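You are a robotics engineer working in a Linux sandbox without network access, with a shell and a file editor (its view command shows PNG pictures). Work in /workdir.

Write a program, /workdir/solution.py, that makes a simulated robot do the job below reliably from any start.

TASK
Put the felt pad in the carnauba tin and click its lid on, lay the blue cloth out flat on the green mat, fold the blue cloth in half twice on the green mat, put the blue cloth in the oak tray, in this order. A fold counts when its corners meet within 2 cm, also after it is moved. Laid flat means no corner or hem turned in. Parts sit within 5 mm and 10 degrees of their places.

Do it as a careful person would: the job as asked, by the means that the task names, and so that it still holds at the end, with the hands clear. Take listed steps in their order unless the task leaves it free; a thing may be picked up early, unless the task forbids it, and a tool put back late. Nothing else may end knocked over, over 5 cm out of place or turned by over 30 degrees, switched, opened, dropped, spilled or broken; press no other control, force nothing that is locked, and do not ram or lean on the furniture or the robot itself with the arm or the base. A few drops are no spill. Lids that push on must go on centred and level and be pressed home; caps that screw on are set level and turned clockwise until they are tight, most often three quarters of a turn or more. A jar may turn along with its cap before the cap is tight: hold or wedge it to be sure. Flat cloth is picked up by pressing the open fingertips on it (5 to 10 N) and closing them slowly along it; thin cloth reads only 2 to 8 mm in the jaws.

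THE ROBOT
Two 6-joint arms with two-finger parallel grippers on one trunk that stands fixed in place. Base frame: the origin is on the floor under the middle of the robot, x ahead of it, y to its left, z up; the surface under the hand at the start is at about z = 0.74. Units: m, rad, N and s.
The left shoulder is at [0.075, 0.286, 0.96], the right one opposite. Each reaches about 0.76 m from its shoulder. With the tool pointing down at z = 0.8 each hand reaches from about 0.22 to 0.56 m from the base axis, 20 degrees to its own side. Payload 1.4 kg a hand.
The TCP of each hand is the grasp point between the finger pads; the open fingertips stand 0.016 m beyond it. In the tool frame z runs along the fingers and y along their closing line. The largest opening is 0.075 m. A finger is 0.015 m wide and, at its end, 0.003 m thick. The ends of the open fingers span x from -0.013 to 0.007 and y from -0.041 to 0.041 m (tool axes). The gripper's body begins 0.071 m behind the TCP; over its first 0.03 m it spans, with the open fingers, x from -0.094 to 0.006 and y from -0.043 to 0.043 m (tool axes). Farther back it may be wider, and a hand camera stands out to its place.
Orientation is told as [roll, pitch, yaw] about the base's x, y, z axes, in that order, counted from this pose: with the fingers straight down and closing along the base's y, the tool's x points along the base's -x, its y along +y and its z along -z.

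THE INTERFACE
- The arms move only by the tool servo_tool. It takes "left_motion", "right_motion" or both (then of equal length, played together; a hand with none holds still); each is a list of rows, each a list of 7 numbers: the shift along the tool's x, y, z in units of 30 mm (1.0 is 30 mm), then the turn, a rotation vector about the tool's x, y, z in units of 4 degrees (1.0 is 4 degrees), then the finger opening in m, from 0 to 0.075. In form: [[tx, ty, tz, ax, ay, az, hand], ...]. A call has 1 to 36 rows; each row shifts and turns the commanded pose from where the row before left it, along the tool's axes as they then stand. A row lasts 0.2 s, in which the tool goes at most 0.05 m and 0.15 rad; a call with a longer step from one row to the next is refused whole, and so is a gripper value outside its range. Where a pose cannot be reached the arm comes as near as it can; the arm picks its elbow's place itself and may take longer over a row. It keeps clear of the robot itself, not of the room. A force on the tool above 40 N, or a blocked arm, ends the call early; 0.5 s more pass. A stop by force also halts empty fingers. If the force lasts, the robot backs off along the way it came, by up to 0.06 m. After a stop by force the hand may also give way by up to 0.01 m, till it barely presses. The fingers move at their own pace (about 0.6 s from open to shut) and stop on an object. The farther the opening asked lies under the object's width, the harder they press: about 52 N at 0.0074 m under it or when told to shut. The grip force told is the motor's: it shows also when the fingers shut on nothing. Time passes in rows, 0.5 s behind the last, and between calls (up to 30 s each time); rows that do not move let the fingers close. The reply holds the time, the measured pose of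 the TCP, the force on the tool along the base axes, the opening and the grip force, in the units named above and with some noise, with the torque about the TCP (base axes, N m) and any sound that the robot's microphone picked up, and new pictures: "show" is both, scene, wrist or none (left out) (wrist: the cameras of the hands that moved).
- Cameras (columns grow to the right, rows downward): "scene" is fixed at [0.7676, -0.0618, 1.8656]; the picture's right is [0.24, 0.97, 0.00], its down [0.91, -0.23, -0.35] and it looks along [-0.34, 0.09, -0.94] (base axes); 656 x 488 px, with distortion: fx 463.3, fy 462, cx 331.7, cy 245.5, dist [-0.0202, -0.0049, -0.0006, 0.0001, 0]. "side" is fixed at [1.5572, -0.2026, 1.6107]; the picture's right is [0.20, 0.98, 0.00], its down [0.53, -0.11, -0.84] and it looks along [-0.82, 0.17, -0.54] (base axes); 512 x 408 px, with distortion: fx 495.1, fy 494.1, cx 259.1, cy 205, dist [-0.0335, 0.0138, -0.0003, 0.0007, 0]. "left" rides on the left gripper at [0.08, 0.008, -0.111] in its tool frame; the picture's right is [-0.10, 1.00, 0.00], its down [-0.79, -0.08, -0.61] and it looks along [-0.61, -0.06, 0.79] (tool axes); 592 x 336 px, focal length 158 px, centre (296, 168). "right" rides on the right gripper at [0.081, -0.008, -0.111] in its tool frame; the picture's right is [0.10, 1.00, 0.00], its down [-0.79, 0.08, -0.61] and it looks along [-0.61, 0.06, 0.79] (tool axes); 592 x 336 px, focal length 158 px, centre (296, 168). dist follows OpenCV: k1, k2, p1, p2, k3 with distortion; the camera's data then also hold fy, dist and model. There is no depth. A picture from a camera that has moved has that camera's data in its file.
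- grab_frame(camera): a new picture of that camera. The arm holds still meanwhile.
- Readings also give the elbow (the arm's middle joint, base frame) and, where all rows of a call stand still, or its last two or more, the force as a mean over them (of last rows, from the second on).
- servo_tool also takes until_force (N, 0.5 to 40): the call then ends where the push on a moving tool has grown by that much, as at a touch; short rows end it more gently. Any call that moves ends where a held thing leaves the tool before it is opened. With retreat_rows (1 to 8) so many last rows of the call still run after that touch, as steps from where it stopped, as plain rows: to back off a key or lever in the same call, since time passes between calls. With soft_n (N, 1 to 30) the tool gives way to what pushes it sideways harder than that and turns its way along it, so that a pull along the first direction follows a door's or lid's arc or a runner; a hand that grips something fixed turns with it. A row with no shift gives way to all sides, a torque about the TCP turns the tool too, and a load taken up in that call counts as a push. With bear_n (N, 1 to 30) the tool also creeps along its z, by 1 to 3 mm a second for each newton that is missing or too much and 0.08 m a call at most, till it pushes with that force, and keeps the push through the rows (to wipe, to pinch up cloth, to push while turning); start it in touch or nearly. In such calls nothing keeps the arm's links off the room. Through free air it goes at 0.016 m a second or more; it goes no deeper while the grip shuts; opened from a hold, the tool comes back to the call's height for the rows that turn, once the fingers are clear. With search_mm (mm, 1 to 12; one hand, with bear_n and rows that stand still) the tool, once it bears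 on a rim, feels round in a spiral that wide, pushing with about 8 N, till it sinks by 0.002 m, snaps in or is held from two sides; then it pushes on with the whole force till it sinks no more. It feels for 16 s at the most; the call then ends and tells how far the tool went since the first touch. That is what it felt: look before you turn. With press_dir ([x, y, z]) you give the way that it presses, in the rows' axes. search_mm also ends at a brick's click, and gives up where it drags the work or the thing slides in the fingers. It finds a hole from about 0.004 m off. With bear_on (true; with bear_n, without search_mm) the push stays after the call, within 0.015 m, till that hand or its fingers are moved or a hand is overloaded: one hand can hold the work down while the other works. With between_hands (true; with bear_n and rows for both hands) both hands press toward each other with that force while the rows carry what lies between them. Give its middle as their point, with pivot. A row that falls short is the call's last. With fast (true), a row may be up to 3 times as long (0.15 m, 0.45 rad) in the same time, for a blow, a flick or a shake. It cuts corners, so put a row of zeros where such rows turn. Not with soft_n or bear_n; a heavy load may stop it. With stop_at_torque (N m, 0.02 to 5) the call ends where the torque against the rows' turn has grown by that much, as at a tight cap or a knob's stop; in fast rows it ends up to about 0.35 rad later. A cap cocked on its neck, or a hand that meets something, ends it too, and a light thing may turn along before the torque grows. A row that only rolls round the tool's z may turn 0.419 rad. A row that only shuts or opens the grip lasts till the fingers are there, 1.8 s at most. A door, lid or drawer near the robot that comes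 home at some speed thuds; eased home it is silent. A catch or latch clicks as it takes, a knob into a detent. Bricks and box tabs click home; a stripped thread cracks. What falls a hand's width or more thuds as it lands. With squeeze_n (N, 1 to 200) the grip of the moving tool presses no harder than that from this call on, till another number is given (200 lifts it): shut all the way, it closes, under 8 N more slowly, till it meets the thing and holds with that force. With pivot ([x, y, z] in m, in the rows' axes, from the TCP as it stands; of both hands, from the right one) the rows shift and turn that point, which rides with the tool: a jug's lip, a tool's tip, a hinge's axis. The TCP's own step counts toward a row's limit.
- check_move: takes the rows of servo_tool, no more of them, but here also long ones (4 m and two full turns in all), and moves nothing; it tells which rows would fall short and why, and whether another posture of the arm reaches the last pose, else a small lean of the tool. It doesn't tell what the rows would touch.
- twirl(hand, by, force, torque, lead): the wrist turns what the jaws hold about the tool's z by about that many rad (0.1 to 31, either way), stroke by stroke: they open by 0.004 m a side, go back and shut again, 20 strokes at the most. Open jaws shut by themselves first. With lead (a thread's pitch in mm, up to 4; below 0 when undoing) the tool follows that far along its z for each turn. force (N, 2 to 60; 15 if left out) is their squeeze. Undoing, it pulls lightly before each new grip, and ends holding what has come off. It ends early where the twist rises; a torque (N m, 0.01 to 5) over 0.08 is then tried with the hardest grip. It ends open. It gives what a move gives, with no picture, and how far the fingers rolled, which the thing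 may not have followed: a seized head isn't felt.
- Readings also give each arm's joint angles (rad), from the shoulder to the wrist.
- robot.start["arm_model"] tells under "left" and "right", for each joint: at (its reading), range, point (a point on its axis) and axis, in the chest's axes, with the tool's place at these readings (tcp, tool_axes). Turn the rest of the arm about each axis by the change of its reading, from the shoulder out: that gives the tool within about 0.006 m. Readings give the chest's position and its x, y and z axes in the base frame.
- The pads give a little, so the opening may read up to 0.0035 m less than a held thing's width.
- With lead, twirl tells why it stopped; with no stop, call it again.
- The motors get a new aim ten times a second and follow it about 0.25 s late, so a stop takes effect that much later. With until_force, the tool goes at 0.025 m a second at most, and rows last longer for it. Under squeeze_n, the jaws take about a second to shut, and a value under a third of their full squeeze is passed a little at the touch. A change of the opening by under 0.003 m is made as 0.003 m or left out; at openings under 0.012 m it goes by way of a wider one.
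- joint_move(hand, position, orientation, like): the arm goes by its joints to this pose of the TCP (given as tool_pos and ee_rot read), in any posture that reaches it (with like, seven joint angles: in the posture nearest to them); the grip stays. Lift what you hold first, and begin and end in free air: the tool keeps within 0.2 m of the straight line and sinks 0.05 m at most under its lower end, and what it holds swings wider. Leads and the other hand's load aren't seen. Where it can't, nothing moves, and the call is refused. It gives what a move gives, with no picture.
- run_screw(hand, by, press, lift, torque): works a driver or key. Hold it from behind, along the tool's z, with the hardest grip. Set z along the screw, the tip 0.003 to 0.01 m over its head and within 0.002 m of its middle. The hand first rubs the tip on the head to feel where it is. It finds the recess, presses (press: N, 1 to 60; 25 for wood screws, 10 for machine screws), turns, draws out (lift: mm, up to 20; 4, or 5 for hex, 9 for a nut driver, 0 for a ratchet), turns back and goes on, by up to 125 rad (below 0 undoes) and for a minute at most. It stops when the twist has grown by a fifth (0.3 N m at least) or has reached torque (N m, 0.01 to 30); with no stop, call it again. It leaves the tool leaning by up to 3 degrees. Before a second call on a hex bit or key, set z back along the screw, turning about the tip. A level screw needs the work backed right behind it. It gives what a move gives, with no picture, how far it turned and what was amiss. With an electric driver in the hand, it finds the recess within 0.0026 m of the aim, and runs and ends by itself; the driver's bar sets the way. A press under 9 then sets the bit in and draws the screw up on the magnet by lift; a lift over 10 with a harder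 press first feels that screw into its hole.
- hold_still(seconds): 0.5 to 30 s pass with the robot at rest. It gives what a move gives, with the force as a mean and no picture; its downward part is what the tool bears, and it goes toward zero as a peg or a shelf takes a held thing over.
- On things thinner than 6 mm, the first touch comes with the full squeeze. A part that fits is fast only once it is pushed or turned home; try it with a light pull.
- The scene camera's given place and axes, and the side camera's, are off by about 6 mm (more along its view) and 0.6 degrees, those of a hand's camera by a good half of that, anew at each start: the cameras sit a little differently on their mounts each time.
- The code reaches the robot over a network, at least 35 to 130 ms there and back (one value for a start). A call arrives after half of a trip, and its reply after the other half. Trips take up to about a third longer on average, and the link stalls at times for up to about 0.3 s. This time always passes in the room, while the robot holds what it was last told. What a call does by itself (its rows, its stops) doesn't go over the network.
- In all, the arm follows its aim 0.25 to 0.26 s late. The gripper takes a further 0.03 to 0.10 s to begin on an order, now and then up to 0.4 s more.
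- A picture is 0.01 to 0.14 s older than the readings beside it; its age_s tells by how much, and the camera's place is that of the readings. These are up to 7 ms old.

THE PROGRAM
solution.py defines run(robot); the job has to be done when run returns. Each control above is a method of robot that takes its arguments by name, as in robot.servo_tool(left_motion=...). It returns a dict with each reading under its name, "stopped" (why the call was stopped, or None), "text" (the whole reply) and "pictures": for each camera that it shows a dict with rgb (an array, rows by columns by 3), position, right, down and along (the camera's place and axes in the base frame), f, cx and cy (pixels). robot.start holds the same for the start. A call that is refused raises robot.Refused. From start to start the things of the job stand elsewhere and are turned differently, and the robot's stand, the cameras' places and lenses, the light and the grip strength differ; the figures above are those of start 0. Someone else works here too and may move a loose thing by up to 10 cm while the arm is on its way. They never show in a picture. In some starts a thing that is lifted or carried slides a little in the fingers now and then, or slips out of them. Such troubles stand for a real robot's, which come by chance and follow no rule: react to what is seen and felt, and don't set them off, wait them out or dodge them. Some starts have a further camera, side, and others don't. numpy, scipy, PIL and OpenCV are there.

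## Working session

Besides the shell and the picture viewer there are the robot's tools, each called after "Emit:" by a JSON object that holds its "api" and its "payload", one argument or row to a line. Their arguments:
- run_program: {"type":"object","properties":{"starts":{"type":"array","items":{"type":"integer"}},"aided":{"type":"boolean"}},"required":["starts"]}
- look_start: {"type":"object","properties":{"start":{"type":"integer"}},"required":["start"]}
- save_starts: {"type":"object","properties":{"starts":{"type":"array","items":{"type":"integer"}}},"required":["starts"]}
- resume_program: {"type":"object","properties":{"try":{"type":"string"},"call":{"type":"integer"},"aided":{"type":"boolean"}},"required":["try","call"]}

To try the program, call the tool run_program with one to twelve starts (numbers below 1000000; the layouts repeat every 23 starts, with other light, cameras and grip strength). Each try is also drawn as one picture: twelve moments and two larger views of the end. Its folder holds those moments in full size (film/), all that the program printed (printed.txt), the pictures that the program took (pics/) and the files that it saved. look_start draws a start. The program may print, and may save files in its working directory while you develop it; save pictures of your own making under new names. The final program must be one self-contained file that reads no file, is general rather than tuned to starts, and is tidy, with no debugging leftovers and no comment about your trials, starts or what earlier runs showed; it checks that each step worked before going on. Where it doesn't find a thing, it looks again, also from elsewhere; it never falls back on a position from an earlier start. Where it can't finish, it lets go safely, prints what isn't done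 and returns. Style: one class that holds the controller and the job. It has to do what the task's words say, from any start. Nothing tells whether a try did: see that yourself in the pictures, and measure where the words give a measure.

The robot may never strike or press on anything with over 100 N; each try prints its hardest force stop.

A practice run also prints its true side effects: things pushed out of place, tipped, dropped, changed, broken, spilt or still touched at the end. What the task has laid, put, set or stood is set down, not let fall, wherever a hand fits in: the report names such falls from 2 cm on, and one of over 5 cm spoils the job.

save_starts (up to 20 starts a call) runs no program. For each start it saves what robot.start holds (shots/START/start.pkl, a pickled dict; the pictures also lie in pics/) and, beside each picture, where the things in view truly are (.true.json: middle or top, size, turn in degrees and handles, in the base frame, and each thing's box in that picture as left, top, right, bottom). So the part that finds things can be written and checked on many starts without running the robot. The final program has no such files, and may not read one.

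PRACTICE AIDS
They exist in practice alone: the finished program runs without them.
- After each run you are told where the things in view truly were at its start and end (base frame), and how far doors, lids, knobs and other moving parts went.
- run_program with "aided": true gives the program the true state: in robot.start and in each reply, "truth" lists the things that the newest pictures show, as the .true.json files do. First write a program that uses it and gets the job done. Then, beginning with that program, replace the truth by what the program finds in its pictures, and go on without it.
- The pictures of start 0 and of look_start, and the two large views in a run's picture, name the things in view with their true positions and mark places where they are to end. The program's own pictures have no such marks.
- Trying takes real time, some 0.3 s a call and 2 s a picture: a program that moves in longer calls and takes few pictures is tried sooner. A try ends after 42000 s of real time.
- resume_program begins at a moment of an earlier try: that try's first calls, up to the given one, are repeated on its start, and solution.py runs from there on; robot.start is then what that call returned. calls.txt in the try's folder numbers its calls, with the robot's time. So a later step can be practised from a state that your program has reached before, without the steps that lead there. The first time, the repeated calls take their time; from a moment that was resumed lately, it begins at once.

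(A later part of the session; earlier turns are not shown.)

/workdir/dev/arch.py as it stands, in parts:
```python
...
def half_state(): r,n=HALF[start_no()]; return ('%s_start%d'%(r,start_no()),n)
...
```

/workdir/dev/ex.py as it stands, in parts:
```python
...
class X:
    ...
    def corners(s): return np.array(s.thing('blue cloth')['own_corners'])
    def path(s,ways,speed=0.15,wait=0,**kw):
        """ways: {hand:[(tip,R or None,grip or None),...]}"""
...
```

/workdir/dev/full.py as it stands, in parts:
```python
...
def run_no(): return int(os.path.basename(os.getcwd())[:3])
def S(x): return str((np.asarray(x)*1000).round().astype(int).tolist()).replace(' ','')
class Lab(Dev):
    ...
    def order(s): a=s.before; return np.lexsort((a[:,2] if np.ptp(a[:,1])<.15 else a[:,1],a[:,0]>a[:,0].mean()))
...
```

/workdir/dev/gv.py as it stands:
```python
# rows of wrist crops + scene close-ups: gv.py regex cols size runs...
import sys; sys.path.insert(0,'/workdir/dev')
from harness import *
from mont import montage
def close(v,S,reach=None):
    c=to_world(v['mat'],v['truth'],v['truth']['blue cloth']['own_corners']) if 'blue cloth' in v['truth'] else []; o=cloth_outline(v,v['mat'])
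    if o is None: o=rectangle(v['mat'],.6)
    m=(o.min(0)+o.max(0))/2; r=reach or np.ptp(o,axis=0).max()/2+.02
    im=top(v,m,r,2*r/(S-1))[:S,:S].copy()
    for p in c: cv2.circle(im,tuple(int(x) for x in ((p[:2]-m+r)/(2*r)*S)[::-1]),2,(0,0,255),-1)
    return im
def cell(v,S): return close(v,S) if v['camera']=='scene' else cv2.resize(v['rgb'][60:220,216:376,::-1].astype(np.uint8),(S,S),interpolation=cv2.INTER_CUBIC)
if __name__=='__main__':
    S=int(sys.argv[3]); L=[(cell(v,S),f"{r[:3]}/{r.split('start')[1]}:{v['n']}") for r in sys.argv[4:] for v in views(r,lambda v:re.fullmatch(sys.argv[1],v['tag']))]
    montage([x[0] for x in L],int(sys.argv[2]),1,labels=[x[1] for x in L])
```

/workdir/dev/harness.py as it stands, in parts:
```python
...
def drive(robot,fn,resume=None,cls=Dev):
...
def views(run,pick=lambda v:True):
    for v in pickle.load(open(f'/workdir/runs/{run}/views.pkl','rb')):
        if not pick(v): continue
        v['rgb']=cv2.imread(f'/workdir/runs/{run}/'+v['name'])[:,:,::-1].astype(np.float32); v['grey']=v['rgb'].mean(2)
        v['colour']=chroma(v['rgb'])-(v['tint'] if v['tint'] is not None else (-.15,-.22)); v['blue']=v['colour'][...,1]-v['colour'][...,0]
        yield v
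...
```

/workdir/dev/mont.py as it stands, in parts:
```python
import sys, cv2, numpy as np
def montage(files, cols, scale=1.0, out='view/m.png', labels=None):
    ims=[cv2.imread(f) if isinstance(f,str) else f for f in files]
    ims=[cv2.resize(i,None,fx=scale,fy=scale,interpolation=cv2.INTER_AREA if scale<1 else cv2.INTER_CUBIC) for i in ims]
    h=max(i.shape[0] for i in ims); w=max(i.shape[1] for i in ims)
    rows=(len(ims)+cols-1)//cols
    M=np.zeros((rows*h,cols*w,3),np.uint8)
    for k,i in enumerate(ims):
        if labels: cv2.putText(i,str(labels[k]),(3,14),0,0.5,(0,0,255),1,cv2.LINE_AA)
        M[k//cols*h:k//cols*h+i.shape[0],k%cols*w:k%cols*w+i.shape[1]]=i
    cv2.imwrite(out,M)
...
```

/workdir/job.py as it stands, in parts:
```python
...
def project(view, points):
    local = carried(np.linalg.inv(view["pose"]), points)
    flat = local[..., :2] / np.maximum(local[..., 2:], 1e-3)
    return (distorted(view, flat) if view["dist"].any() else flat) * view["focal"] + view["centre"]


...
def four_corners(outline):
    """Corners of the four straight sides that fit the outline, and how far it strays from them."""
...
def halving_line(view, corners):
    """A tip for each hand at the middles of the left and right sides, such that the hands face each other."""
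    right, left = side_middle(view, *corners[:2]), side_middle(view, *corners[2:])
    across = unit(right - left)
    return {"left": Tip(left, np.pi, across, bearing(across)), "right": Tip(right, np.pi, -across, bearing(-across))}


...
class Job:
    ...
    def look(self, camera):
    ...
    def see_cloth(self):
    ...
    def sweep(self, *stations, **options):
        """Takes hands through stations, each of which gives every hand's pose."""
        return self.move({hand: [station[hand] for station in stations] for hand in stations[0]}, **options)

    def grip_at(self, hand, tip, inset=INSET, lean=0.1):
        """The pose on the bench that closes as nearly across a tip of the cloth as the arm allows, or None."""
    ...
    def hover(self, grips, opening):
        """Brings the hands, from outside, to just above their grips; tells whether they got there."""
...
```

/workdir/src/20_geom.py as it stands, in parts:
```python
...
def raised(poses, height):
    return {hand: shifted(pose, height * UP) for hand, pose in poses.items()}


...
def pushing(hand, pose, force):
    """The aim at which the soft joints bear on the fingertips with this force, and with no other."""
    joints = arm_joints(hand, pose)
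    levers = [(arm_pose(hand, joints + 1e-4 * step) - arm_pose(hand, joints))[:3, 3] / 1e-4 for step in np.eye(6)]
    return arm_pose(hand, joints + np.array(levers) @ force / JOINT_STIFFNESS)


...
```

```bash
cd /workdir; cat src/60_tray.py src/42_cloth_vision.py
```

```text
    def views_of(self, place, height):
        """Pictures of a place, one after the other: the scene camera's, then the right hand's from above."""
        self.park()
        yield self.look("scene")
        for shift in ([0.0, 0.0], [-0.06, 0.06], [0.0, -0.08]):
            point = at_height(place + shift, TABLE + height)
            self.travel({"right": self.nearest_to("right", leaning(point, outward("right", point), -0.4))}, rest=1)
            yield self.look("right")

    # ------------------------------------------------------------ the tray

    def see_tray(self, near):
        for view in self.views_of(near, 0.2):
            tray = find_tray(view, self.mat)
            if tray is not None:
                self.tray = tray
                return
        raise RuntimeError("the oak tray was not found")

    def wall_grip(self, goal):
        """The poses from and to which to slide the tray, by the wall that lies most in line with its middle."""
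        grips = []
        for side, along in product(np.pi * np.array([0.5, 1, 1.5]), np.linspace(-0.07, 0.07, 8)):
            wall = TRAY_WALL * heading(side) + along * heading(side + np.pi / 2)
            first, last = from_frame(self.tray, wall), from_frame(goal, wall)
            facing = outward("right", (first + last) / 2)
            yaw = facing + wrapped(self.tray[2] + side + np.pi / 2 - facing, np.pi)
            ends = [self.reaching("right", at_height(place, TRAY_FLOOR + 0.015), yaw=yaw + angle)
                    for place, angle in ((first, 0), (last, wrapped(goal[2] - self.tray[2])))]
            if all(end is not None for end in ends):
                lever = abs(aside(first, last, from_frame(self.tray, [0.04, 0])))
                grips.append((lever + 0.3 * max(end[2, 2] for end in ends), *ends))
        if not grips:
            raise RuntimeError("the tray is out of reach")
        return min(grips, key=lambda grip: grip[0])[1:]

    def slide_tray(self, goal):
        """Slides the tray over the bench into this frame."""
        for within in (0.012, 0.016, 0.02, 0.028, 0.036):
            if length(goal[:2] - self.tray[:2]) < within and abs(wrapped(goal[2] - self.tray[2])) < 6 * within:
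                return
            start, end = self.wall_grip(goal)
            self.travel({"right": shifted(start, 0.025 * UP)}, opening=0.028)
            self.settle({"right": shifted(start, 0.025 * UP)}, within=0.003)
            self.go("right", start, speed=0.08)
            self.go("right", None, opening=0.0, squeeze_n=200)
            if self.width("right") > 0.004:
                self.go("right", end, speed=0.06, rest=2)
                self.go("right", shifted(end, np.clip(end[:3, 3] - self.tip("right"), -0.04, 0.04)), speed=0.06)
                self.go("right", self.pose("right"))
            self.let_go("right", opening=0.024)
            self.see_tray(goal[:2])
        raise RuntimeError("the tray would not slide")

    def plan_bench(self):
        """Chooses where the tray stands during the work, and over which corner of its well the cloth will come."""
        reach = from_frame(self.tray, list(product((-TRAY_OUTER, TRAY_LEDGE), (-TRAY_OUTER, TRAY_OUTER))))
        away = min(0, self.spot[1] - CLOTH / 2 - 0.045 - reach[:, 1].max())
        plans = []
        for corner, hindrance in ((-1, 0.6), (1, 0.15), (3, 0.0), (5, 0.0)):
            way = self.tray[2] + corner * np.pi / 4
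            start = self.tray[0] + RUN_UP * np.cos(way)
            ahead = np.clip(start, max(self.mat[0] - 0.12, 0.35), 0.6) - start
            plans.append((abs(wrapped(way - np.pi / 2)) + hindrance + 4 * abs(ahead), ahead, corner * np.pi / 4))
        _, ahead, self.entry = min(plans)
        to_bench_edge = min(0, self.mat[0] - MAT / 2 - 0.015 - reach[:, 0].min())
        return self.tray + [max(ahead, to_bench_edge), away, 0]

    # ------------------------------------------------------------ pad, tin and lid

    def spy(self, view, thing, near, reach):
        """The middle of the top of pad or lid, if it shows near a place."""
        for within in (reach, 0.02):
            on_tin = thing is LID and length(near - self.tin) < 0.02
            level = SEAT if on_tin else level_at(self.tray, near)
            near = find_round(view, thing, near, within, level, thing.look)
            if near is None:
                return None
        return at_height(near, level + thing.height)

    def seek(self, thing):
        middle = from_frame(self.tray, [0.07, 0])
        for view in self.views_of(middle, 0.16):
            top = self.spy(view, thing, middle, 0.3)
            if top is not None:
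                return top
        raise RuntimeError(f"the {thing.name} was not found")

    def views_of_tin(self):
        for height in (0.035, 0.06):
            above = self.reaching("right", at_height(self.tin, RIM + height), 0.2)
            if above is None:
                raise RuntimeError("the tin is out of reach")
            self.travel({"right": above}, height=above[2, 3], opening=OPEN, rest=1)
            yield self.look("right")

    def seek_tin(self):
        """Finds the open tin on the tray's ledge, and measures its place from close by."""
        ledge = from_frame(self.tray, [(TRAY_OUTER + TRAY_LEDGE) / 2, 0])
        for view in self.views_of(ledge, 0.16):
            self.tin = find_round(view, TIN, ledge, 0.12, LEDGE_TOP, TIN.look)
            for close in () if self.tin is None else self.views_of_tin():
                place = find_round(close, TIN, self.tin, 0.03, LEDGE_TOP, TIN.look)
                if place is not None:
                    self.tin = place
                    return
        raise RuntimeError("the tin was not found")

    def grip_round(self, top, opening):
        """The pose at a round thing's top that keeps the fingers off tin and walls, with a lean that suits the tin."""
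        def cramped(twist):
            fingers = rectangle(np.r_[top[:2], outward("right", top) + twist], (0.024, opening + 0.01))
            walls = abs(abs(into_frame(self.tray, fingers)).max(axis=1) - TRAY_WALL) - 0.005
            return 0.002 * abs(twist) - min(walls.min(), length(fingers - self.tin).min() - 0.034, 0.006)

        for twist, lean in product(sorted(np.arange(-1.5, 1.6, 0.25), key=cramped), np.arange(0.1, 0.8, 0.04)):
            grip = leaning(top, outward("right", top) + twist, lean)
            at_tin = leaning(at_height(self.tin, SEAT), outward("right", self.tin), lean)
            if all(self.can_reach("right", shifted(pose, up * UP)) for pose in (grip, at_tin) for up in (-0.02, 0.05)):
                return grip, at_tin
        raise RuntimeError("a part lies out of reach")

    def fetch(self, thing):
        """Picks pad or lid up once it stays where it was seen; the pose that holds it on the tin's seat, or None."""
        top, opening = self.seek(thing), 2 * thing.radius + 0.016
        for _ in range(5):
            grip, at_tin = self.grip_round(top, opening)
            self.travel({"right": shifted(grip, 0.012 * UP)}, height=TRAY_TOP + 0.045, opening=opening, rest=2)
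            seen, top = top, self.spy(self.look("right"), thing, top[:2], 0.12)
            if top is None:
                top = self.seek(thing)
            elif length(top - seen) < 0.008:
                break
        else:
            return None
        self.settle({"right": placed(grip, top + 0.005 * UP)})
        self.settle({"right": placed(grip, top - thing.bite * UP)}, tries=2)
        self.go("right", None, opening=0.0, squeeze_n=thing.squeeze)
        depth = top[2] - self.tip("right")[2]
        if self.holds(thing):
            self.go("right", placed(grip, at_height(top, max(top[2], TRAY_TOP + thing.height))), speed=0.1)
        if self.holds(thing):
            return shifted(at_tin, (thing.height - depth) * UP)
        self.let_go("right", opening=opening)
        return None

    def holds(self, thing):
        return -0.011 < self.width("right") - 2 * thing.radius < 0.005

    def bring(self, thing, seated):
        """Carries pad or lid over the tin; the seated pose, corrected for how it sits in the fingers, or None."""
        above = shifted(seated, 0.02 * UP)
        self.go("right", shifted(above, at_height(0.06 * unit(self.tip("right")[:2] - self.tin), 0)), above,
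                speed=0.1, rest=1)
        view = self.look("right")
        tip = self.tip("right")
        middle = find_round(view, thing, tip, thing.radius / 2, tip[2] + SEAT - seated[2, 3], "felt", "metal")
        if not self.holds(thing):
            self.let_go("right", opening=OPEN)
            return None
        return seated if middle is None else shifted(seated, at_height(tip[:2] - middle, 0))

    def release_pad(self, seated):
        """Feels for the tin's mouth with the pad, and lets go as low as the fingers can still open over the rim."""
        for miss in FEELING:
            at_rim = placed(seated, at_height(from_frame(np.r_[seated[:2, 3], yaw_of(seated)], 1.5 * miss), RIM))
            self.settle({"right": shifted(at_rim, 0.016 * UP)}, within=0.001)
            self.settle({"right": shifted(at_rim, 0.005 * UP)}, tries=2)
            if self.tip("right")[2] < RIM + 0.009:
                break
        for height in (0.009, 0.013, 0.017):
            self.go("right", None, opening=0.048)
            if self.width("right") > 0.045:
                break
            self.go("right", None, opening=0.0)
            self.settle({"right": shifted(at_rim, height * UP)}, tries=2)
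        self.withdraw("right")

    def pad_is_seated(self):
        return any(find_round(view, PAD, self.tin, 0.008, WAX, PAD.look) is not None for view in self.views_of_tin())

    def stroke_rim(self, angle):
        """Passes the shut fingers over the tin from one side, so that a pad that caught on its rim tips in."""
        over = self.nearest_to("right", leaning(at_height(self.tin, RIM + 0.007), outward("right", self.tin), 0.1))
        beside = shifted(over, at_height(0.055 * heading(yaw_of(over) + angle), 0))
        self.travel({"right": beside}, opening=0.0)
        self.go("right", over, speed=0.04)

    def put_pad_in_tin(self):
        self.seek_tin()
        for _ in range(6):
            seated = self.fetch(PAD)
            seated = None if seated is None else self.bring(PAD, seated)
            if seated is not None:
                self.release_pad(seated)
            for angle in np.pi * np.array([0, 1, 0.5, -0.5, 0]):
                if self.pad_is_seated():
                    return
                if seated is not None:
                    self.stroke_rim(angle)
        raise RuntimeError("the pad would not go into the tin")

    def seat_lid(self, seated):
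        """Hooks the tilted lid over the tin's near rim and rolls it level; tells whether it sank onto its seat."""
        yaw, middle = yaw_of(seated), at_height(self.tin, SEAT + LID.height / 2)

        def held(out, up, tilt=0.0):
            swing = tilted(pose_of(middle, np.eye(3)), yaw, tilt) @ shifted(seated, -middle)
            return shifted(swing, at_height(out * heading(yaw), up))

        self.go("right", held(-0.008, 0.027, 0.33))
        self.settle({"right": held(-0.008, 0.012, 0.33)})
        self.settle({"right": held(0.003, 0.011, 0.33)})
        self.go("right", held(0.008, 0.001), held(0.0, -0.005), rows=6, rest=1)
        return self.tip("right")[2] < seated[2, 3] + 0.004

    def press_home(self):
        """Bears down harder and harder until a click is heard, then eases off."""
        pose = self.pose("right")
        for force in range(9, 46, 4):
            if self.clicked or not self.go("right", pushing("right", pose, -force * UP), rows=2):
                break
        self.go("right", pose, rows=3)

    def put_lid_on(self):
        for _ in range(5):
            seated, self.clicked = self.fetch(LID), False
            for miss in FEELING:
                aim = None if seated is None else self.bring(LID, seated)
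                if aim is None:
                    break
                if self.seat_lid(shifted(aim, turn("z", yaw_of(aim)) @ at_height(miss, 0))) or self.clicked:
                    self.press_home()
                if self.clicked:
                    break
                self.go("right", shifted(aim, 0.03 * UP), speed=0.08)
            else:
                in_well = shifted(seated, at_height(self.tray[:2] - self.tin, TRAY_FLOOR - SEAT))
                self.travel({"right": self.nearest_to("right", in_well)}, height=RIM + 0.03, speed=0.1)
            self.let_go("right", opening=OPEN)
            if self.clicked and any(self.spy(view, LID, self.tin, 0.02) is not None for view in self.views_of_tin()):
                return
        raise RuntimeError("the lid would not click on")

# ---------------------------------------------------------------- the cloth in pictures

def cloth_outline(view, mat):
    """Places 2 mm apart round the cloth, anticlockwise; None if it does not show."""
    places = grid(mat[:2] + [0.0, 0.05], 0.6, 0.002)
    blue = (from_above(view, "blue", places, TABLE + 0.003) > BLUE) & (into_frame(mat, places)[..., 0] > -MAT / 2 - 0.05)
    mask = largest_patch(morph(morph(blue, cv2.MORPH_OPEN, 1), cv2.MORPH_CLOSE, 5))
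    if mask.sum() < 1000:
        return None
    line = ndimage.gaussian_filter1d(outlines(mask)[0], 1.5, axis=0, mode="wrap")
    line = places[0, 0] + 0.002 * line[:, ::-1]
    along = np.cumsum(length(line - np.roll(line, 1, axis=0)))
    steps = np.arange(0, along[-1], 0.002)
    return np.stack([np.interp(steps, along, part, period=along[-1]) for part in line.T], axis=-1)


def spread_of(outline):
    """The share of the cloth's area that its outline covers."""
    return cv2.contourArea(outline.astype(np.float32)) / CLOTH ** 2


def tips_of(outline):
    """Where the outline juts out: place, inner angle and the way inward."""
    ahead = unit(np.roll(outline, -20, axis=0) - np.roll(outline, -4, axis=0))
    behind = unit(np.roll(outline, 20, axis=0) - np.roll(outline, 4, axis=0))
    angles = (bearing(behind) - bearing(ahead)) % (2 * np.pi)
    chords = length(np.roll(outline, -14, axis=0) - np.roll(outline, 14, axis=0))
    sharpest = (chords == ndimage.minimum_filter1d(chords, 21, mode="wrap")) & (angles < 2.6)
    return [Tip(outline[index], angles[index], heading(bearing(ahead[index]) + angles[index] / 2))
            for index in np.flatnonzero(sharpest)]


def near_any(tip, places):
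    return any(length(tip.place - place) < 0.06 for place in places)


def pairs_of(outline, spent):
    """Pairs of tips for the two hands, with how unlike neighbouring corners they are, the likeliest first.

    Tips at places that are spent count less. Each pair tells whether the cloth lies beyond it.
    """
    pairs = []
    for left, right in permutations(tips_of(outline), 2):
        hem, bulge = left.place - right.place, aside(left.place, right.place, outline)
        if abs(bearing(hem) - np.pi / 2) < 1.3 and 0.18 < length(hem) < 1.12 * CLOTH:
            flaws = (abs(length(hem) - CLOTH) + min(bulge.max(), -bulge.min()) + 0.01 * (bulge.mean() < 0)
                     + 0.04 * (abs(left.angle - np.pi / 2) + abs(right.angle - np.pi / 2))
                     + 0.02 * (near_any(left, spent) + near_any(right, spent)) ** 3)
            pairs.append((flaws, {"left": left, "right": right}, bulge.mean() > 0))
    return sorted(pairs, key=lambda pair: pair[0])


def four_corners(outline):
    """Corners of the four straight sides that fit the outline, and how far it strays from them."""
    box = cv2.boxPoints(cv2.minAreaRect(outline.astype(np.float32) * 1000)) / 1000
    corners = box[np.argsort(bearing(box - box.mean(axis=0)))].astype(float)
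    corners = np.roll(corners, -np.argmax([unit(second - first)[0] for first, second in sides_of(corners)]), axis=0)
    for _ in range(3):
        gaps = abs(np.array([aside(first, second, outline) for first, second in sides_of(corners)]))
        lines = []
        for side in range(4):
            points = outline[gaps.argmin(axis=0) == side].astype(np.float32) * 1000
            if len(points) < 10:
                return corners, CLOTH
            dx, dy, x, y = cv2.fitLine(points, cv2.DIST_L1, 0, 0.01, 0.01).ravel()
            lines.append([dy, -dx, (dx * y - dy * x) / 1000])
        crossings = np.cross(np.roll(lines, 1, axis=0), lines)
        if abs(crossings[:, 2]).min() < 0.5:
            return corners, CLOTH
        corners = (crossings[:, :2] / crossings[:, 2:]).astype(float)
    return corners, max(gaps.min(axis=0).max(), 0.7 * length(outline[:, None] - corners).min(axis=0).max())


def corner_tip(corners, index):
    ways = unit(corners[[index - 1, (index + 1) % 4]] - corners[index])
    return Tip(corners[index], np.pi / 2, unit(ways.sum(axis=0)))


def side_middle(view, first, second):
    """The middle of a side of the cloth: at the woven stripe next to halfway, where one shows."""
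    middle, along = (first + second) / 2, unit(second - first)
    steps, depths = np.arange(-0.024, 0.0241, 0.001), np.linspace(0.008, 0.03, 12)
    places = middle + steps[:, None, None] * along + depths[:, None] * heading(bearing(along) + np.pi / 2)
    light = sample(view["rgb"][..., 0], project(view, at_height(places, TABLE + 0.004))).mean(axis=1)
    light = ndimage.gaussian_filter1d(light, 2)
    return middle + steps[light.argmax()] * along * (light.max() > 1.15 * np.median(light))


def halving_line(view, corners):
    """A tip for each hand at the middles of the left and right sides, such that the hands face each other."""
    right, left = side_middle(view, *corners[:2]), side_middle(view, *corners[2:])
    across = unit(right - left)
    return {"left": Tip(left, np.pi, across, bearing(across)), "right": Tip(right, np.pi, -across, bearing(-across))}


def outer_corners(view, square, height):
    """The two of the cloth's own corners that lie farthest to either side of the square's first."""
    places = grid(square[0], 0.07, 0.001)
    mask = largest_patch(morph(from_above(view, "blue", places, height) > 0.7 * BLUE, cv2.MORPH_CLOSE, 3))
    ways = heading(bearing(square[0] - square[2]) + np.array([-0.5, 0.5]))
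    return places[mask][(places[mask] @ ways.T).argmax(axis=0)]


def misshape(outline, size):
    """How far an outline is from a rectangle of this size along x and y."""
    corners, stray = four_corners(outline)
    sides = length(np.roll(corners, -1, axis=0) - corners)
    return max(stray, abs(sides - np.tile(size, 2)).max() / 2)
```

```bash
cd /workdir; cat dev/harness.py dev/full.py dev/arch.py; cat solution.py; cat dev/of.py dev/st.py
```

```text
import sys, os, time, pickle, copy, traceback, shutil, re
sys.path[:0]=['/workdir','/workdir/dev']
import job
from job import *
np.set_printoptions(precision=3,suppress=True,linewidth=220)
class Spy:
    def __init__(s,robot): s.r=robot; s.start=robot.start; s.Refused=robot.Refused; s.n=0; s.truth={}; s.take(robot.start); s.job=None; s.states={}; s.t=robot.start.get('time_s',0)
    def take(s,r):
        for t in r.get('truth') or []: s.truth[t['name']+(' floor' if t['name']=='oak tray' and 'top' in t else '')]=t
    def __getattr__(s,name):
        def f(**kw):
            if s.job: s.states[s.n]={k:(v if k=='gripper' else copy.deepcopy(v)) for k,v in s.job.__dict__.items() if k not in('robot','views','scene')}
            t=time.time(); r=getattr(s.r,name)(**kw); s.n+=1; s.take(r)
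            if name in('servo_tool','joint_move'):
                j=s.job; j.note(r); who=[f.name for f in traceback.extract_stack()[:-1] if f.name not in('play','move','go','travel')][-1]
                extra=[l for l in r['text'].split('\n') if 'reach' in l or not re.match(r'(left|right)[_ ]|time_s|chest|stopped in',l)]
                print(f"#{s.n} t{r['time_s']:.0f}+{r['time_s']-s.t:.1f} {who}",*[f"{h[0]}{j.tip(h)} F{np.round(r[h+'_wrist_force']).astype(int)} w{r[h+'_gripper_width']*1000:.1f} g{r[h+'_grasp_force']:.0f}" for h in SIDE if h+'_motion' in kw or kw.get('hand')==h],(r['stopped'] or '')[:175],*extra)
                s.t=r['time_s']
            return r
        return f
class Dev(Job):
    def __init__(s,robot,state=None):
        spy=Spy(robot); s.views=[]
        if state is None: super().__init__(spy)
        else: s.__dict__.update(state); s.robot=spy
        spy.job=s
    def look(s,camera,tag=None):
        v=super().look(camera); tag=tag or traceback.extract_stack()[-2].name
        name=f'v/{s.robot.n:03d}_{camera}_{tag}.png'; os.makedirs('v',exist_ok=True); cv2.imwrite(name,v['rgb'][:,:,::-1].astype(np.uint8))
        s.views.append(dict({k:x for k,x in v.items() if k not in('rgb','grey','colour','blue')},name=name,n=s.robot.n,camera=camera,tag=tag,tint=s.tint[camera],truth=copy.deepcopy(s.robot.truth),mat=s.mat,tray=s.tray,hands={h:s.pose(h) for h in SIDE},widths={h:s.width(h) for h in SIDE}))
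        return v
    def snap(s,tag,*cams):
        for c in cams:
            try: s.look(c,tag)
            except s.robot.Refused: pass
        if 'blue cloth' in s.robot.truth: print('   ',tag,s.corners().round(3).tolist(),s.robot.truth['blue cloth'].get('lies_open'),s.robot.truth['blue cloth']['top_z'])
    def w(s,p): return to_world(s.mat,s.robot.truth,p)
    def corners(s): return s.w(s.robot.truth['blue cloth']['own_corners'])
    def true(s,name): return s.w(s.robot.truth[name]['centre'])
    def fit_arm(s,hand,views):
        t=time.process_time(); r=super().fit_arm(hand,views); print('fit',hand,'px',r,'cpu %.1f'%(time.process_time()-t),((s.errors[hand]-USUAL_ERRORS)/ERROR_SPREAD).round(1)); return r
def to_world(mat,truth,p):
    p=np.array(p,float); m=truth['green mat']['top']; p[...,:2]=from_frame(mat,p[...,:2]-m[:2]); return p
def start_no(): return int(re.search(r'start(\d+)',os.getcwd()).group(1))
def drive(robot,fn,resume=None,cls=Dev):
    out=sys.stdout; sys.stdout=open('log.txt','w',buffering=1); shutil.copy('/workdir/job.py','job_used.py'); t=time.time()
    j=cls(robot,state_at(*resume) if resume else None); msg=None
    if resume: j.robot.n=resume[1]
    try: msg=fn(j)
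    except Exception as e: traceback.print_exc(file=sys.stdout); msg='EXC '+repr(e)
    finally:
        j.robot.states[j.robot.n]={k:v for k,v in j.__dict__.items() if k not in('robot','views','scene')}
        pickle.dump(j.views,open('views.pkl','wb')); pickle.dump(j.robot.states,open('states.pkl','wb')); print('RESULT',msg); sys.stdout=out
    print(msg or '','real %.0f cpu %.0f'%(time.time()-t,time.process_time()))
def views(run,pick=lambda v:True):
    for v in pickle.load(open(f'/workdir/runs/{run}/views.pkl','rb')):
        if not pick(v): continue
        v['rgb']=cv2.imread(f'/workdir/runs/{run}/'+v['name'])[:,:,::-1].astype(np.float32); v['grey']=v['rgb'].mean(2)
        v['colour']=chroma(v['rgb'])-(v['tint'] if v['tint'] is not None else (-.15,-.22)); v['blue']=v['colour'][...,1]-v['colour'][...,0]
        yield v
def top(v,middle,reach,step=0.001,z=TABLE):
    return np.nan_to_num(sample(v['rgb'],project(v,at_height(grid(middle,reach,step),z))))[:,:,::-1].astype(np.uint8).copy()
def offline(run,n):
    j=Job.__new__(Job); j.__dict__.update(state_at(run,n)); return j
def state_at(run,n):
    S=pickle.load(open(f'/workdir/runs/{run}/states.pkl','rb')); return dict(dict(grips={}),**S[n])|dict(aim=S[n-1]['aim'],opening=S[n-1]['opening'])
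from harness import *
def run_no(): return int(os.path.basename(os.getcwd())[:3])
def S(x): return str((np.asarray(x)*1000).round().astype(int).tolist()).replace(' ','')
class Lab(Dev):
    def see_cloth(s):
        o=super().see_cloth(); s.before=s.corners(); did=s.__dict__.pop('did',None)
        if did in('f1','sw'): s.half(did,o)
        elif did is not None: s.laid(o,did)
        return o
    def plan_lay(s,*a):
        p=super().plan_lay(*a); s.did=3 if p is None else p[2]; return p
    def hang_out(s,*a): s.did=3; super().hang_out(*a)
    def smooth(s,*a): s.did=2; super().smooth(*a)
    def halve(s,c,lean,run):
        s.did='f1' if lean<.2 else None; s.t0=halving_line(s.scene,c); super().halve(c,lean,run)
    def pinch(s,tips,*a):
        if inside('halve'): print('OFF ctr',S([tips[h].place[0]-s.t0[h].place[0] for h in SIDE]))
        return super().pinch(tips,*a)
    def nip(s,g,f):
        super().nip(g,f)
        if inside('halve'): s.mark('nip')
    def swivel(s,*a): s.did='sw'; super().swivel(*a)
    def carry(s,st,*a):
        r=super().carry(st,*a)
        if inside('halve') and not inside('set_down'): s.mark('laid' if a else 'hang')
        return r
    def order(s): a=s.before; return np.lexsort((a[:,2] if np.ptp(a[:,1])<.15 else a[:,1],a[:,0]>a[:,0].mean()))
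    def mark(s,tag):
        for c in ('left','right')+(('scene',) if tag=='nip' else ()): s.look(c,'ar'); s.views[-1]['label']=tag
        t=s.corners()[s.order()]; H=['right','left']*2 if s.did else ['left']*4
        print('OFF',tag,S([length(p-s.tip(h)) for p,h in zip(t,H)]),*(['w%.1f g%.0f'%(s.width(h)*1000,s.squeeze(h)) for h in SIDE] if tag=='hang' else []))
    def laid(s,o,last):
        m=misshape(o,(CLOTH,CLOTH)); c=at_height(four_corners(o)[0],TABLE+.002); s.views[-1]['tag']='alSH'[int(last)]
        print('OFF','alSH'[int(last)]+(S(m) if m<.2 else '')+(S(length(c[:,None]-s.corners()).min(1)) if m<.03 else ''))
    def half(s,tag,o):
        s.views[-1]['tag']=tag; t=s.corners(); D=length(t[:,None]-t)
        pr=sorted([(a,b) if t[a,2]>t[b,2] else (b,a) for a in range(4) for b in range(a) if D[a,b]<.12],key=lambda p:-t[p[0],1])
        print('OFF',tag,'#%d'%s.robot.n,S([t[a]-t[b] for a,b in pr]) if tag=='f1' else '','m'+S(min(misshape(o,(CLOTH/2,CLOTH)),misshape(o,(CLOTH,CLOTH/2)))))
    def see_square(s,a):
        try: super().see_square(a)
        finally: s.views[-1]['tag']='f2'
        _,tip,d=s.square; t=s.corners(); q=into_frame(np.r_[tip.place,bearing(-tip.inward)],t)
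        print('OFF #%d'%s.robot.n,traceback.extract_stack()[-2].name[:2],'saw',S(d),'=%.0f'%(length(t[:,None]-t).max()*1000),S([np.ptp(q[:,0]),np.ptp(q[:,1]),np.ptp(t[:,2])])); print('   corners',S(q),S(t[:,2]-TABLE))
    def put_lid_on(s):
        super().put_lid_on(); print('OFF t%d'%s.robot.t,S(s.true('carnauba tin lid')-s.true('carnauba wax tin')))
    def fold_twice(s,c):
        print('OFF NL #%d'%s.robot.n)
        try: return super().fold_twice(c)
        except RuntimeError as e: print('OFF',e); raise
    def stow_cloth(s): print('OFF STOW #%d'%s.robot.n); super().stow_cloth(); print('OFF DONE t%d'%s.robot.t)
def inside(*names): return next((f.name for f in traceback.extract_stack() if f.name in names),None)
class Once(Lab):
    def fold_cloth(s): s.slide_tray(s.plan_bench()); s.fold_twice(s.flatten())
from full import *
HALF={102:('098',236),104:('098',381),107:('098',344),11:('069',194),5:('069',219),1:('069',223),0:('069',166)}
def half_state(): r,n=HALF[start_no()]; return ('%s_start%d'%(r,start_no()),n)
def mv(j,tag,*cams):
    for c in cams: j.look(c,'ar'); j.views[-1]['label']=tag
    print('OFF',tag,S((j.corners()-j.before)[j.order()][:,0]))
def trial(j):
    c=four_corners(j.see_cloth())[0]; tips=halving_line(j.scene,c); H=tips['left']
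    g=j.grip_at('right',H._replace(yaw=tips['right'].yaw),.035,.4)
    j.travel({'left':scooping(at_height(H.place+[.05,.035],TABLE+.01),PINCH)},opening=PINCH)
    j.hover({'right':g},WIDE_PINCH)
    for f in (3,6,9):
        j.go('right',g,pushing('right',g,-f*UP),rows=2)
        j.shut_slowly('right',opening=.042); mv(j,'f%d'%f,'left','scene')
        j.go('right',pushing('right',g,-3*UP)); j.go('right',None,opening=WIDE_PINCH,rows=5); mv(j,'back','left')
    j.withdraw('right')
def hl(j,tag,*cams):
    for c in cams: j.look(c,'ar'); j.views[-1]['label']=tag
    print('OFF',tag,S(length(j.corners()-j.tip('left'))[j.order()]),'w%.1f g%.0f'%(j.width('left')*1000,j.squeeze('left')))
def two(j,inset=.018,op=WIDE_PINCH,lean=.45,more=.004,tilt=.7):
    c=four_corners(j.see_cloth())[0]; tips=halving_line(j.scene,c)
    assert j.pinch(tips,inset,op,lean); mv(j,'nip'); hl(j,'nip','left','right')
    end=max(.37,j.mat[0]-.17); way=j.laying(HALVING,end+.23,np.array([end,c[:,1].mean()])); gap=line_between(j.grips)[2]+more
    j.carry(j.hoisting(way[0][0],gap,way[0][1]+.025)); hl(j,'hang','left','right')
    j.carry([j.lined_up(p,np.pi/2,gap,h,tilt) for p,h in way],.12); hl(j,'laid','left')
    j.set_down(*SIDE,opening=.024); j.see_square(np.pi/4)
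def var(j,inset=.018,op=WIDE_PINCH,lean=.45,more=.004,tilt=.7,force=6.5,hard=False,step=.0059):
    c=four_corners(j.see_cloth())[0]; tips=halving_line(j.scene,c); j.did=None
    g={h:j.grip_at(h,t,inset,lean) for h,t in tips.items()}; j.hover(g,op)
    j.sweep(g,{h:pushing(h,p,-force*UP) for h,p in g.items()},rows=2); a={h:j.tip(h) for h in SIDE}
    j.sweep(dict.fromkeys(SIDE),opening=.008,rows=int((op-.008)/step),squeeze_n=200)
    if hard: j.sweep(dict.fromkeys(SIDE),opening=0.)
    else: j.tighten(g,7)
    print('OFF press',S([a[h][0]-g[h][0,3] for h in SIDE]),'drift',S([j.tip(h)[0]-a[h][0] for h in SIDE]))
    j.sweep(raised(g,.002)); j.tighten(g,3); j.sweep(raised(g,.02),rows=2); j.mark('nip')
    end=max(.37,j.mat[0]-.17); way=j.laying(HALVING,end+.23,np.array([end,c[:,1].mean()])); gap=line_between(j.grips)[2]+more
    j.carry(j.hoisting(way[0][0],gap,way[0][1]+.025)); j.mark('hang')
    j.carry([j.lined_up(p,np.pi/2,gap,h,tilt) for p,h in way],.12); j.mark('laid')
    j.set_down(*SIDE,opening=.024); j.see_square(np.pi/4)
import sys; sys.path.insert(0,'/workdir/dev')
from arch import *
V=[dict(op=.048),dict(op=.036)]
def run(robot): drive(robot,lambda j:var(j,**V[run_no()%2]),resume=half_state(),cls=Lab)
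import sys,glob,os
for a in sys.argv[1:]:
  for p in sorted(glob.glob(f'/workdir/runs/{a}' if '_' in a else f'/workdir/runs/{a}_*'),key=lambda p:int(p.split('start')[1])):
    r=os.path.basename(p); print(r[:3]+'/'+r.split('start')[1],' | '.join(l[4:].strip() for l in open(p+'/log.txt') if l.startswith(('OFF','RESULT EXC','Stopped'))).replace('| NL','\n   '))
import sys,glob; sys.path.insert(0,'/workdir/dev')
from full import *
for a in sys.argv[1:]:
  for p in sorted(glob.glob(f'runs/{a}_*')):
    V=pickle.load(open(p+'/views.pkl','rb')); T=lambda v: to_world(v['mat'],v['truth'],v['truth']['blue cloth']['own_corners'])
    t0=T(V[0]); tl=T([v for v in V if v.get('label')=='hang'][0]); o=np.lexsort((abs(tl[:,0]-tl[:,0].mean()),t0[:,0]>t0[:,0].mean())); o=np.lexsort((t0[:,2],t0[:,0]>t0[:,0].mean()))
    print(p[5:],'z',S(t0[o,2]-TABLE),'flat',S(t0[o][[0,2],:2]-t0[o][[1,3],:2]),end=' ')
    for v in V:
        if v['camera']=='left' and 'label' in v:
            t=T(v)[o]; print(v['label'],S(t[[0,2]]-t[[1,3]]),end=' ')
            if v['label']=='nip': print('mv',S((t-t0[o])[:,0]),end=' ')
    t=T(V[-1])[o]; print('end',S(t-t[1]))
```

```bash
cd /workdir; cat >> dev/arch.py <<'EOF'
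def cyc(j,V):
    c=four_corners(j.see_cloth())[0]; tips=halving_line(j.scene,c); j.did=None; o=j.order()
    def X(): j.look('scene','ar'); return (j.corners()-j.before)[o][:,0]*[1,1,-1,-1]
    for v in V:
        p=dict(inset=.018,op=WIDE_PINCH,lean=.45,force=6.5,step=.0059)|v
        g={h:j.grip_at(h,t,p['inset'],p['lean']) for h,t in tips.items()}; j.hover(g,p['op']); a=X()
        j.sweep(g,{h:pushing(h,q,-p['force']*UP) for h,q in g.items()},rows=2); out=[]
        j.sweep(dict.fromkeys(SIDE),opening=.012,rows=int((p['op']-.012)/p['step']),squeeze_n=200); b=X(); j.look('left','ar'); j.views[-1]['label']=str(v)
        j.sweep({h:pushing(h,q,-3*UP) for h,q in g.items()}); j.sweep(dict.fromkeys(SIDE),opening=OPEN,rows=8); d=X()
        print('OFF NL',v,'from',S(a),'moved',S(b-a),'lag',S((b-a)[[1,3]]-(b-a)[[0,2]]),'back',S(d))
        j.sweep(raised(g,.025))
EOF
cat > solution.py <<'EOF'
import sys; sys.path.insert(0,'/workdir/dev')
from arch import *
V=[dict(step=.02),dict(inset=.035),dict(force=11),dict(),dict(lean=0.),dict(step=.003)]
k=(run_no()-116)%6
def run(robot): drive(robot,lambda j:cyc(j,V[k:]+V[:k]),resume=half_state(),cls=Lab)
EOF
```

```text
(no output)
```

Emit:
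{"api": "resume_program", "payload": {
  "try": "098_start102",
  "call": 236,
  "aided": true
}}

```text
start 102: the program ran to its end; ended at 537 s after 90 calls; force stops 0; side effects: none; picture: runs/116_start102/film.png
truly, at the start (base frame, m): felt pad middle [0.414, -0.396, 0.757], turned 37.0 degrees; carnauba tin lid middle [0.546, -0.465, 0.765], turned -53.0 degrees; blue cloth middle [0.516, 0.183, 0.759], its own corners [[0.48, 0.238, 0.741], [0.416, 0.174, 0.743], [0.593, 0.181, 0.741], [0.618, 0.275, 0.741]], 23% lying open; green mat top [0.47, -0.13, 0.74], turned -90.0 degrees; oak tray top [0.417, -0.366, 0.748], turned 37.0 degrees; carnauba wax tin middle [0.47, -0.522, 0.769], turned 37.0 degrees; oak tray middle [0.442, -0.4, 0.756], turned 37.0 degrees
truly, at the end (base frame, m): carnauba tin lid middle [0.473, -0.614, 0.787], turned -63.0 degrees; blue cloth middle [0.441, -0.033, 0.743], its own corners [[0.6, 0.042, 0.749], [0.602, 0.038, 0.748], [0.286, 0.05, 0.743], [0.285, 0.042, 0.755]], 50% lying open; green mat top [0.47, -0.13, 0.74], turned -90.0 degrees; oak tray top [0.418, -0.459, 0.748], turned 37.0 degrees; oak tray middle [0.444, -0.492, 0.756], turned 37.0 degrees
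 real 587 cpu 2
```

Emit:
{"api": "resume_program", "payload": {
  "try": "098_start104",
  "call": 381,
  "aided": true
}}

```text
start 104: the program ran to its end; ended at 908 s after 90 calls; force stops 0; side effects: none; picture: runs/117_start104/film.png
truly, at the start (base frame, m): felt pad middle [0.382, -0.345, 0.757], turned 147.0 degrees; carnauba tin lid middle [0.4, -0.197, 0.765], turned 57.0 degrees; blue cloth middle [0.4, 0.231, 0.76], its own corners [[0.376, 0.287, 0.741], [0.306, 0.224, 0.741], [0.427, 0.244, 0.786], [0.46, 0.341, 0.741]], 21% lying open; green mat top [0.42, -0.08, 0.74], turned -90.0 degrees; oak tray top [0.353, -0.352, 0.748], turned 147.0 degrees; oak tray middle [0.376, -0.317, 0.756], turned 147.0 degrees; carnauba wax tin middle [0.48, -0.248, 0.769], turned 147.0 degrees
truly, at the end (base frame, m): carnauba tin lid middle [0.545, -0.368, 0.787], turned 50.0 degrees; blue cloth middle [0.446, 0.013, 0.745], its own corners [[0.3, 0.085, 0.749], [0.31, 0.09, 0.745], [0.575, 0.105, 0.752], [0.574, 0.106, 0.749]], 45% lying open; green mat top [0.42, -0.08, 0.74], turned -90.0 degrees; oak tray top [0.423, -0.478, 0.748], turned 150.0 degrees; carnauba wax tin middle [0.545, -0.368, 0.769], turned 151.0 degrees; oak tray middle [0.444, -0.442, 0.756], turned 150.0 degrees
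 real 939 cpu 2
```

Emit:
{"api": "resume_program", "payload": {
  "try": "098_start107",
  "call": 344,
  "aided": true
}}

```text
start 107: the program ran to its end; ended at 794 s after 91 calls; force stops 0; side effects: polishing cloth is still touched; picture: runs/118_start107/film.png
truly, at the start (base frame, m): felt pad middle [0.542, -0.405, 0.757], turned 150.0 degrees; carnauba tin lid middle [0.552, -0.257, 0.765], turned 60.0 degrees; blue cloth middle [0.541, 0.337, 0.76], its own corners [[0.52, 0.39, 0.741], [0.455, 0.349, 0.757], [0.607, 0.346, 0.743], [0.605, 0.453, 0.741]], 22% lying open; green mat top [0.52, -0.03, 0.74], turned -90.0 degrees; oak tray top [0.514, -0.415, 0.748], turned 150.0 degrees; oak tray middle [0.535, -0.378, 0.756], turned 150.0 degrees
truly, at the end (base frame, m): felt pad middle [0.633, -0.311, 0.777], turned 168.0 degrees; carnauba tin lid middle [0.634, -0.309, 0.787], turned 41.0 degrees; blue cloth middle [0.472, 0.0, 0.743], its own corners [[0.631, 0.067, 0.745], [0.316, 0.083, 0.748], [0.326, 0.09, 0.747], [0.627, 0.071, 0.748]], 50% lying open; green mat top [0.52, -0.03, 0.74], turned -90.0 degrees; oak tray top [0.514, -0.421, 0.748], turned 151.0 degrees; carnauba wax tin middle [0.634, -0.309, 0.769], turned 150.0 degrees; oak tray middle [0.535, -0.385, 0.756], turned 151.0 degrees
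 real 716 cpu 3
```

```bash
cd /workdir; python dev/of.py 116 117 118; python dev/st.py 100 101 102 103 104 105 106 107 108 109
```

```text
116/102 NL {'step': 0.02} from [0,0,0,0] moved [28,26,29,30] lag [-2,1] back [1,-2,3,4] 
    {'inset': 0.035} from [0,-2,3,4] moved [32,31,29,29] lag [-1,0] back [6,2,4,5] 
    {'force': 11} from [6,2,4,5] moved [20,22,27,26] lag [2,-1] back [0,-1,6,7] 
    {} from [0,-2,7,7] moved [24,26,26,26] lag [2,0] back [0,0,7,7] 
    {'lean': 0.0} from [0,-1,7,7] moved [0,0,0,0] lag [0,0] back [0,-1,7,7] 
    {'step': 0.003} from [0,-1,7,7] moved [24,25,31,31] lag [1,0] back [-1,-2,11,11]
117/104 NL {'inset': 0.035} from [0,0,0,0] moved [34,38,15,15] lag [4,0] back [8,12,1,-1] 
    {'force': 11} from [8,12,1,-1] moved [25,28,27,28] lag [3,1] back [7,13,13,11] 
    {} from [5,11,13,11] moved [30,32,29,29] lag [2,0] back [13,21,20,19] 
    {'lean': 0.0} from [10,17,20,19] moved [0,0,0,0] lag [0,0] back [10,17,20,19] 
    {'step': 0.003} from [10,17,20,19] moved [27,28,34,33] lag [1,-1] back [16,24,27,25] 
    {'step': 0.02} from [12,20,27,25] moved [28,29,29,32] lag [1,3] back [19,27,34,33]
118/107 NL {'force': 11} from [0,0,0,0] moved [31,32,23,23] lag [1,0] back [9,11,2,1] 
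    {} from [9,10,2,1] moved [24,28,23,23] lag [4,0] back [6,11,4,3] 
    {'lean': 0.0} from [4,9,4,3] moved [0,0,0,0] lag [0,0] back [4,9,4,3] 
    {'step': 0.003} from [4,9,4,3] moved [27,27,25,24] lag [0,-1] back [5,10,6,3] 
    {'step': 0.02} from [3,7,6,3] moved [24,30,28,29] lag [6,1] back [-1,8,6,2] 
    {'inset': 0.035} from [-1,8,6,2] moved [6,6,2,12] lag [0,10] back [-6,3,5,6]
100_start102 z [3,15,8,9] flat [[1,7],[2,-2]] nip [[4,10,-12],[4,-6,0]] mv [32,29,-27,-29] hang [[9,7,1],[2,-22,-13]] laid [[0,5,2],[6,-18,1]] end [[0,5,1],[0,0,0],[13,-16,12],[7,0,11]]
101_start107 z [6,8,6,12] flat [[0,-1],[2,-3]] nip [[-1,-1,-2],[2,-2,-6]] mv [26,27,-28,-28] hang [[5,-2,1],[-8,-4,-11]] laid [[6,-6,-1],[4,-2,-4]] end [[7,-6,-1],[0,0,0],[8,-11,10],[4,-9,14]]
102_start102 z [3,15,8,9] flat [[1,7],[2,-2]] nip [[5,10,-12],[6,-9,2]] mv [32,28,-30,-34] hang [[14,8,3],[1,-24,-15]] laid [[-2,6,1],[12,-21,1]] end [[-2,6,1],[0,0,0],[16,-18,11],[4,2,12]]
103_start104 z [5,6,9,12] flat [[-2,1],[0,2]] nip [[-5,-2,1],[0,2,-2]] mv [25,28,-40,-40] hang [[-1,-2,-12],[-6,-4,-10]] laid [[17,-11,-4],[8,-5,-1]] end [[17,-12,-4],[0,0,0],[-7,12,7],[-15,17,8]]
104_start11 z [1,12,1,2] flat [[0,-3],[5,-3]] nip [[0,-2,-11],[10,-5,-2]] mv [26,26,-25,-30] hang [[16,-2,-3],[2,-12,-25]] laid [[5,-9,13],[14,-6,-6]] end [[5,-9,13],[0,0,0],[20,-19,3],[7,-13,9]]
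105_start5 z [4,7,4,9] flat [[-3,-3],[-3,5]] nip [[-10,-5,-2],[1,3,-4]] mv [22,29,-28,-32] hang [[11,-17,-19],[-5,-2,-3]] laid [[16,-13,4],[1,2,-5]] end [[16,-13,4],[0,0,0],[6,0,6],[4,-1,11]]
106_start102 z [3,15,8,9] flat [[1,7],[2,-2]] nip [[7,11,-12],[7,-9,3]] mv [38,32,-24,-29] hang [[13,14,2],[-2,-21,-15]] laid [[1,10,0],[10,-17,0]] end [[3,9,0],[0,0,0],[17,-7,11],[8,10,11]]
107_start102 z [3,15,8,9] flat [[1,7],[2,-2]] nip [[1,8,-11],[3,-3,-1]] mv [14,14,-16,-17] hang [[11,4,-6],[-6,-7,-1]] laid [[7,-1,1],[1,-3,-2]] end [[7,-1,1],[0,0,0],[8,-4,12],[7,-2,14]]
108_start102 z [3,15,8,9] flat [[1,7],[2,-2]] nip [[0,8,-13],[4,-4,0]] mv [27,28,-29,-31] hang [[17,7,0],[-3,-24,-14]] laid [[5,1,1],[10,-19,3]] end [[5,2,1],[0,0,0],[19,-20,13],[8,-1,10]]
109_start102 z [3,15,8,9] flat [[1,7],[2,-2]] nip [[1,7,-12],[5,-7,1]] mv [26,26,-26,-29] hang [[9,6,-1],[-1,-24,-17]] laid [[16,13,4],[13,-21,2]] end [[17,13,3],[0,0,0],[33,-12,13],[20,9,11]]
```

```bash
cd /workdir; cat dev/rv.py; cat > dev/zt.py <<'EOF'
import sys,glob; sys.path.insert(0,'/workdir/dev')
from full import *
cam,labs,cols=sys.argv[1],sys.argv[2],int(sys.argv[3]); T=[]
for a in sys.argv[4:]:
  for p in sorted(glob.glob(f'runs/{a}_*')):
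    for v in views(p[5:],lambda v:v['camera']==cam and re.match(labs,v.get('label','~'))):
        u,w=project(v,v['hands'][cam][:3,3]).round().astype(int)
        im=cv2.resize(np.clip(v['rgb'][max(0,w-60):w+70,u-55:u+55,::-1]*1.5,0,255).astype(np.uint8),(330,390),interpolation=cv2.INTER_CUBIC)
        cv2.putText(im,a+' '+v['label']+' w%.1f'%(v['widths'][cam]*1000),(3,14),0,.45,(0,255,255),1); T.append(im)
T+=[T[0]*0]*(-len(T)%cols); cv2.imwrite('view/m.png',np.vstack([np.hstack(T[i:i+cols]) for i in range(0,len(T),cols)]))
EOF
python dev/zt.py left 'nip|hang' 4 100 101 103 104 105 107
```

```text
# rv.py cols size runs: labelled views
import sys; sys.path.insert(0,'/workdir/dev')
from gv import *
S=int(sys.argv[2])
def c2(v): return cell(v,S) if v['camera']!='left' else cv2.resize(np.rot90(v['rgb'][0:200,196:396,::-1],-1).astype(np.uint8),(S,S),interpolation=cv2.INTER_CUBIC)
L=[(c2(v),r.split('start')[1]+' '+v.get('label',v['tag'])) for r in sys.argv[3:] for v in views(r,lambda v:v['tag'] in('ar','f2'))]
montage([x[0] for x in L],int(sys.argv[1]),1,labels=[x[1] for x in L])
```

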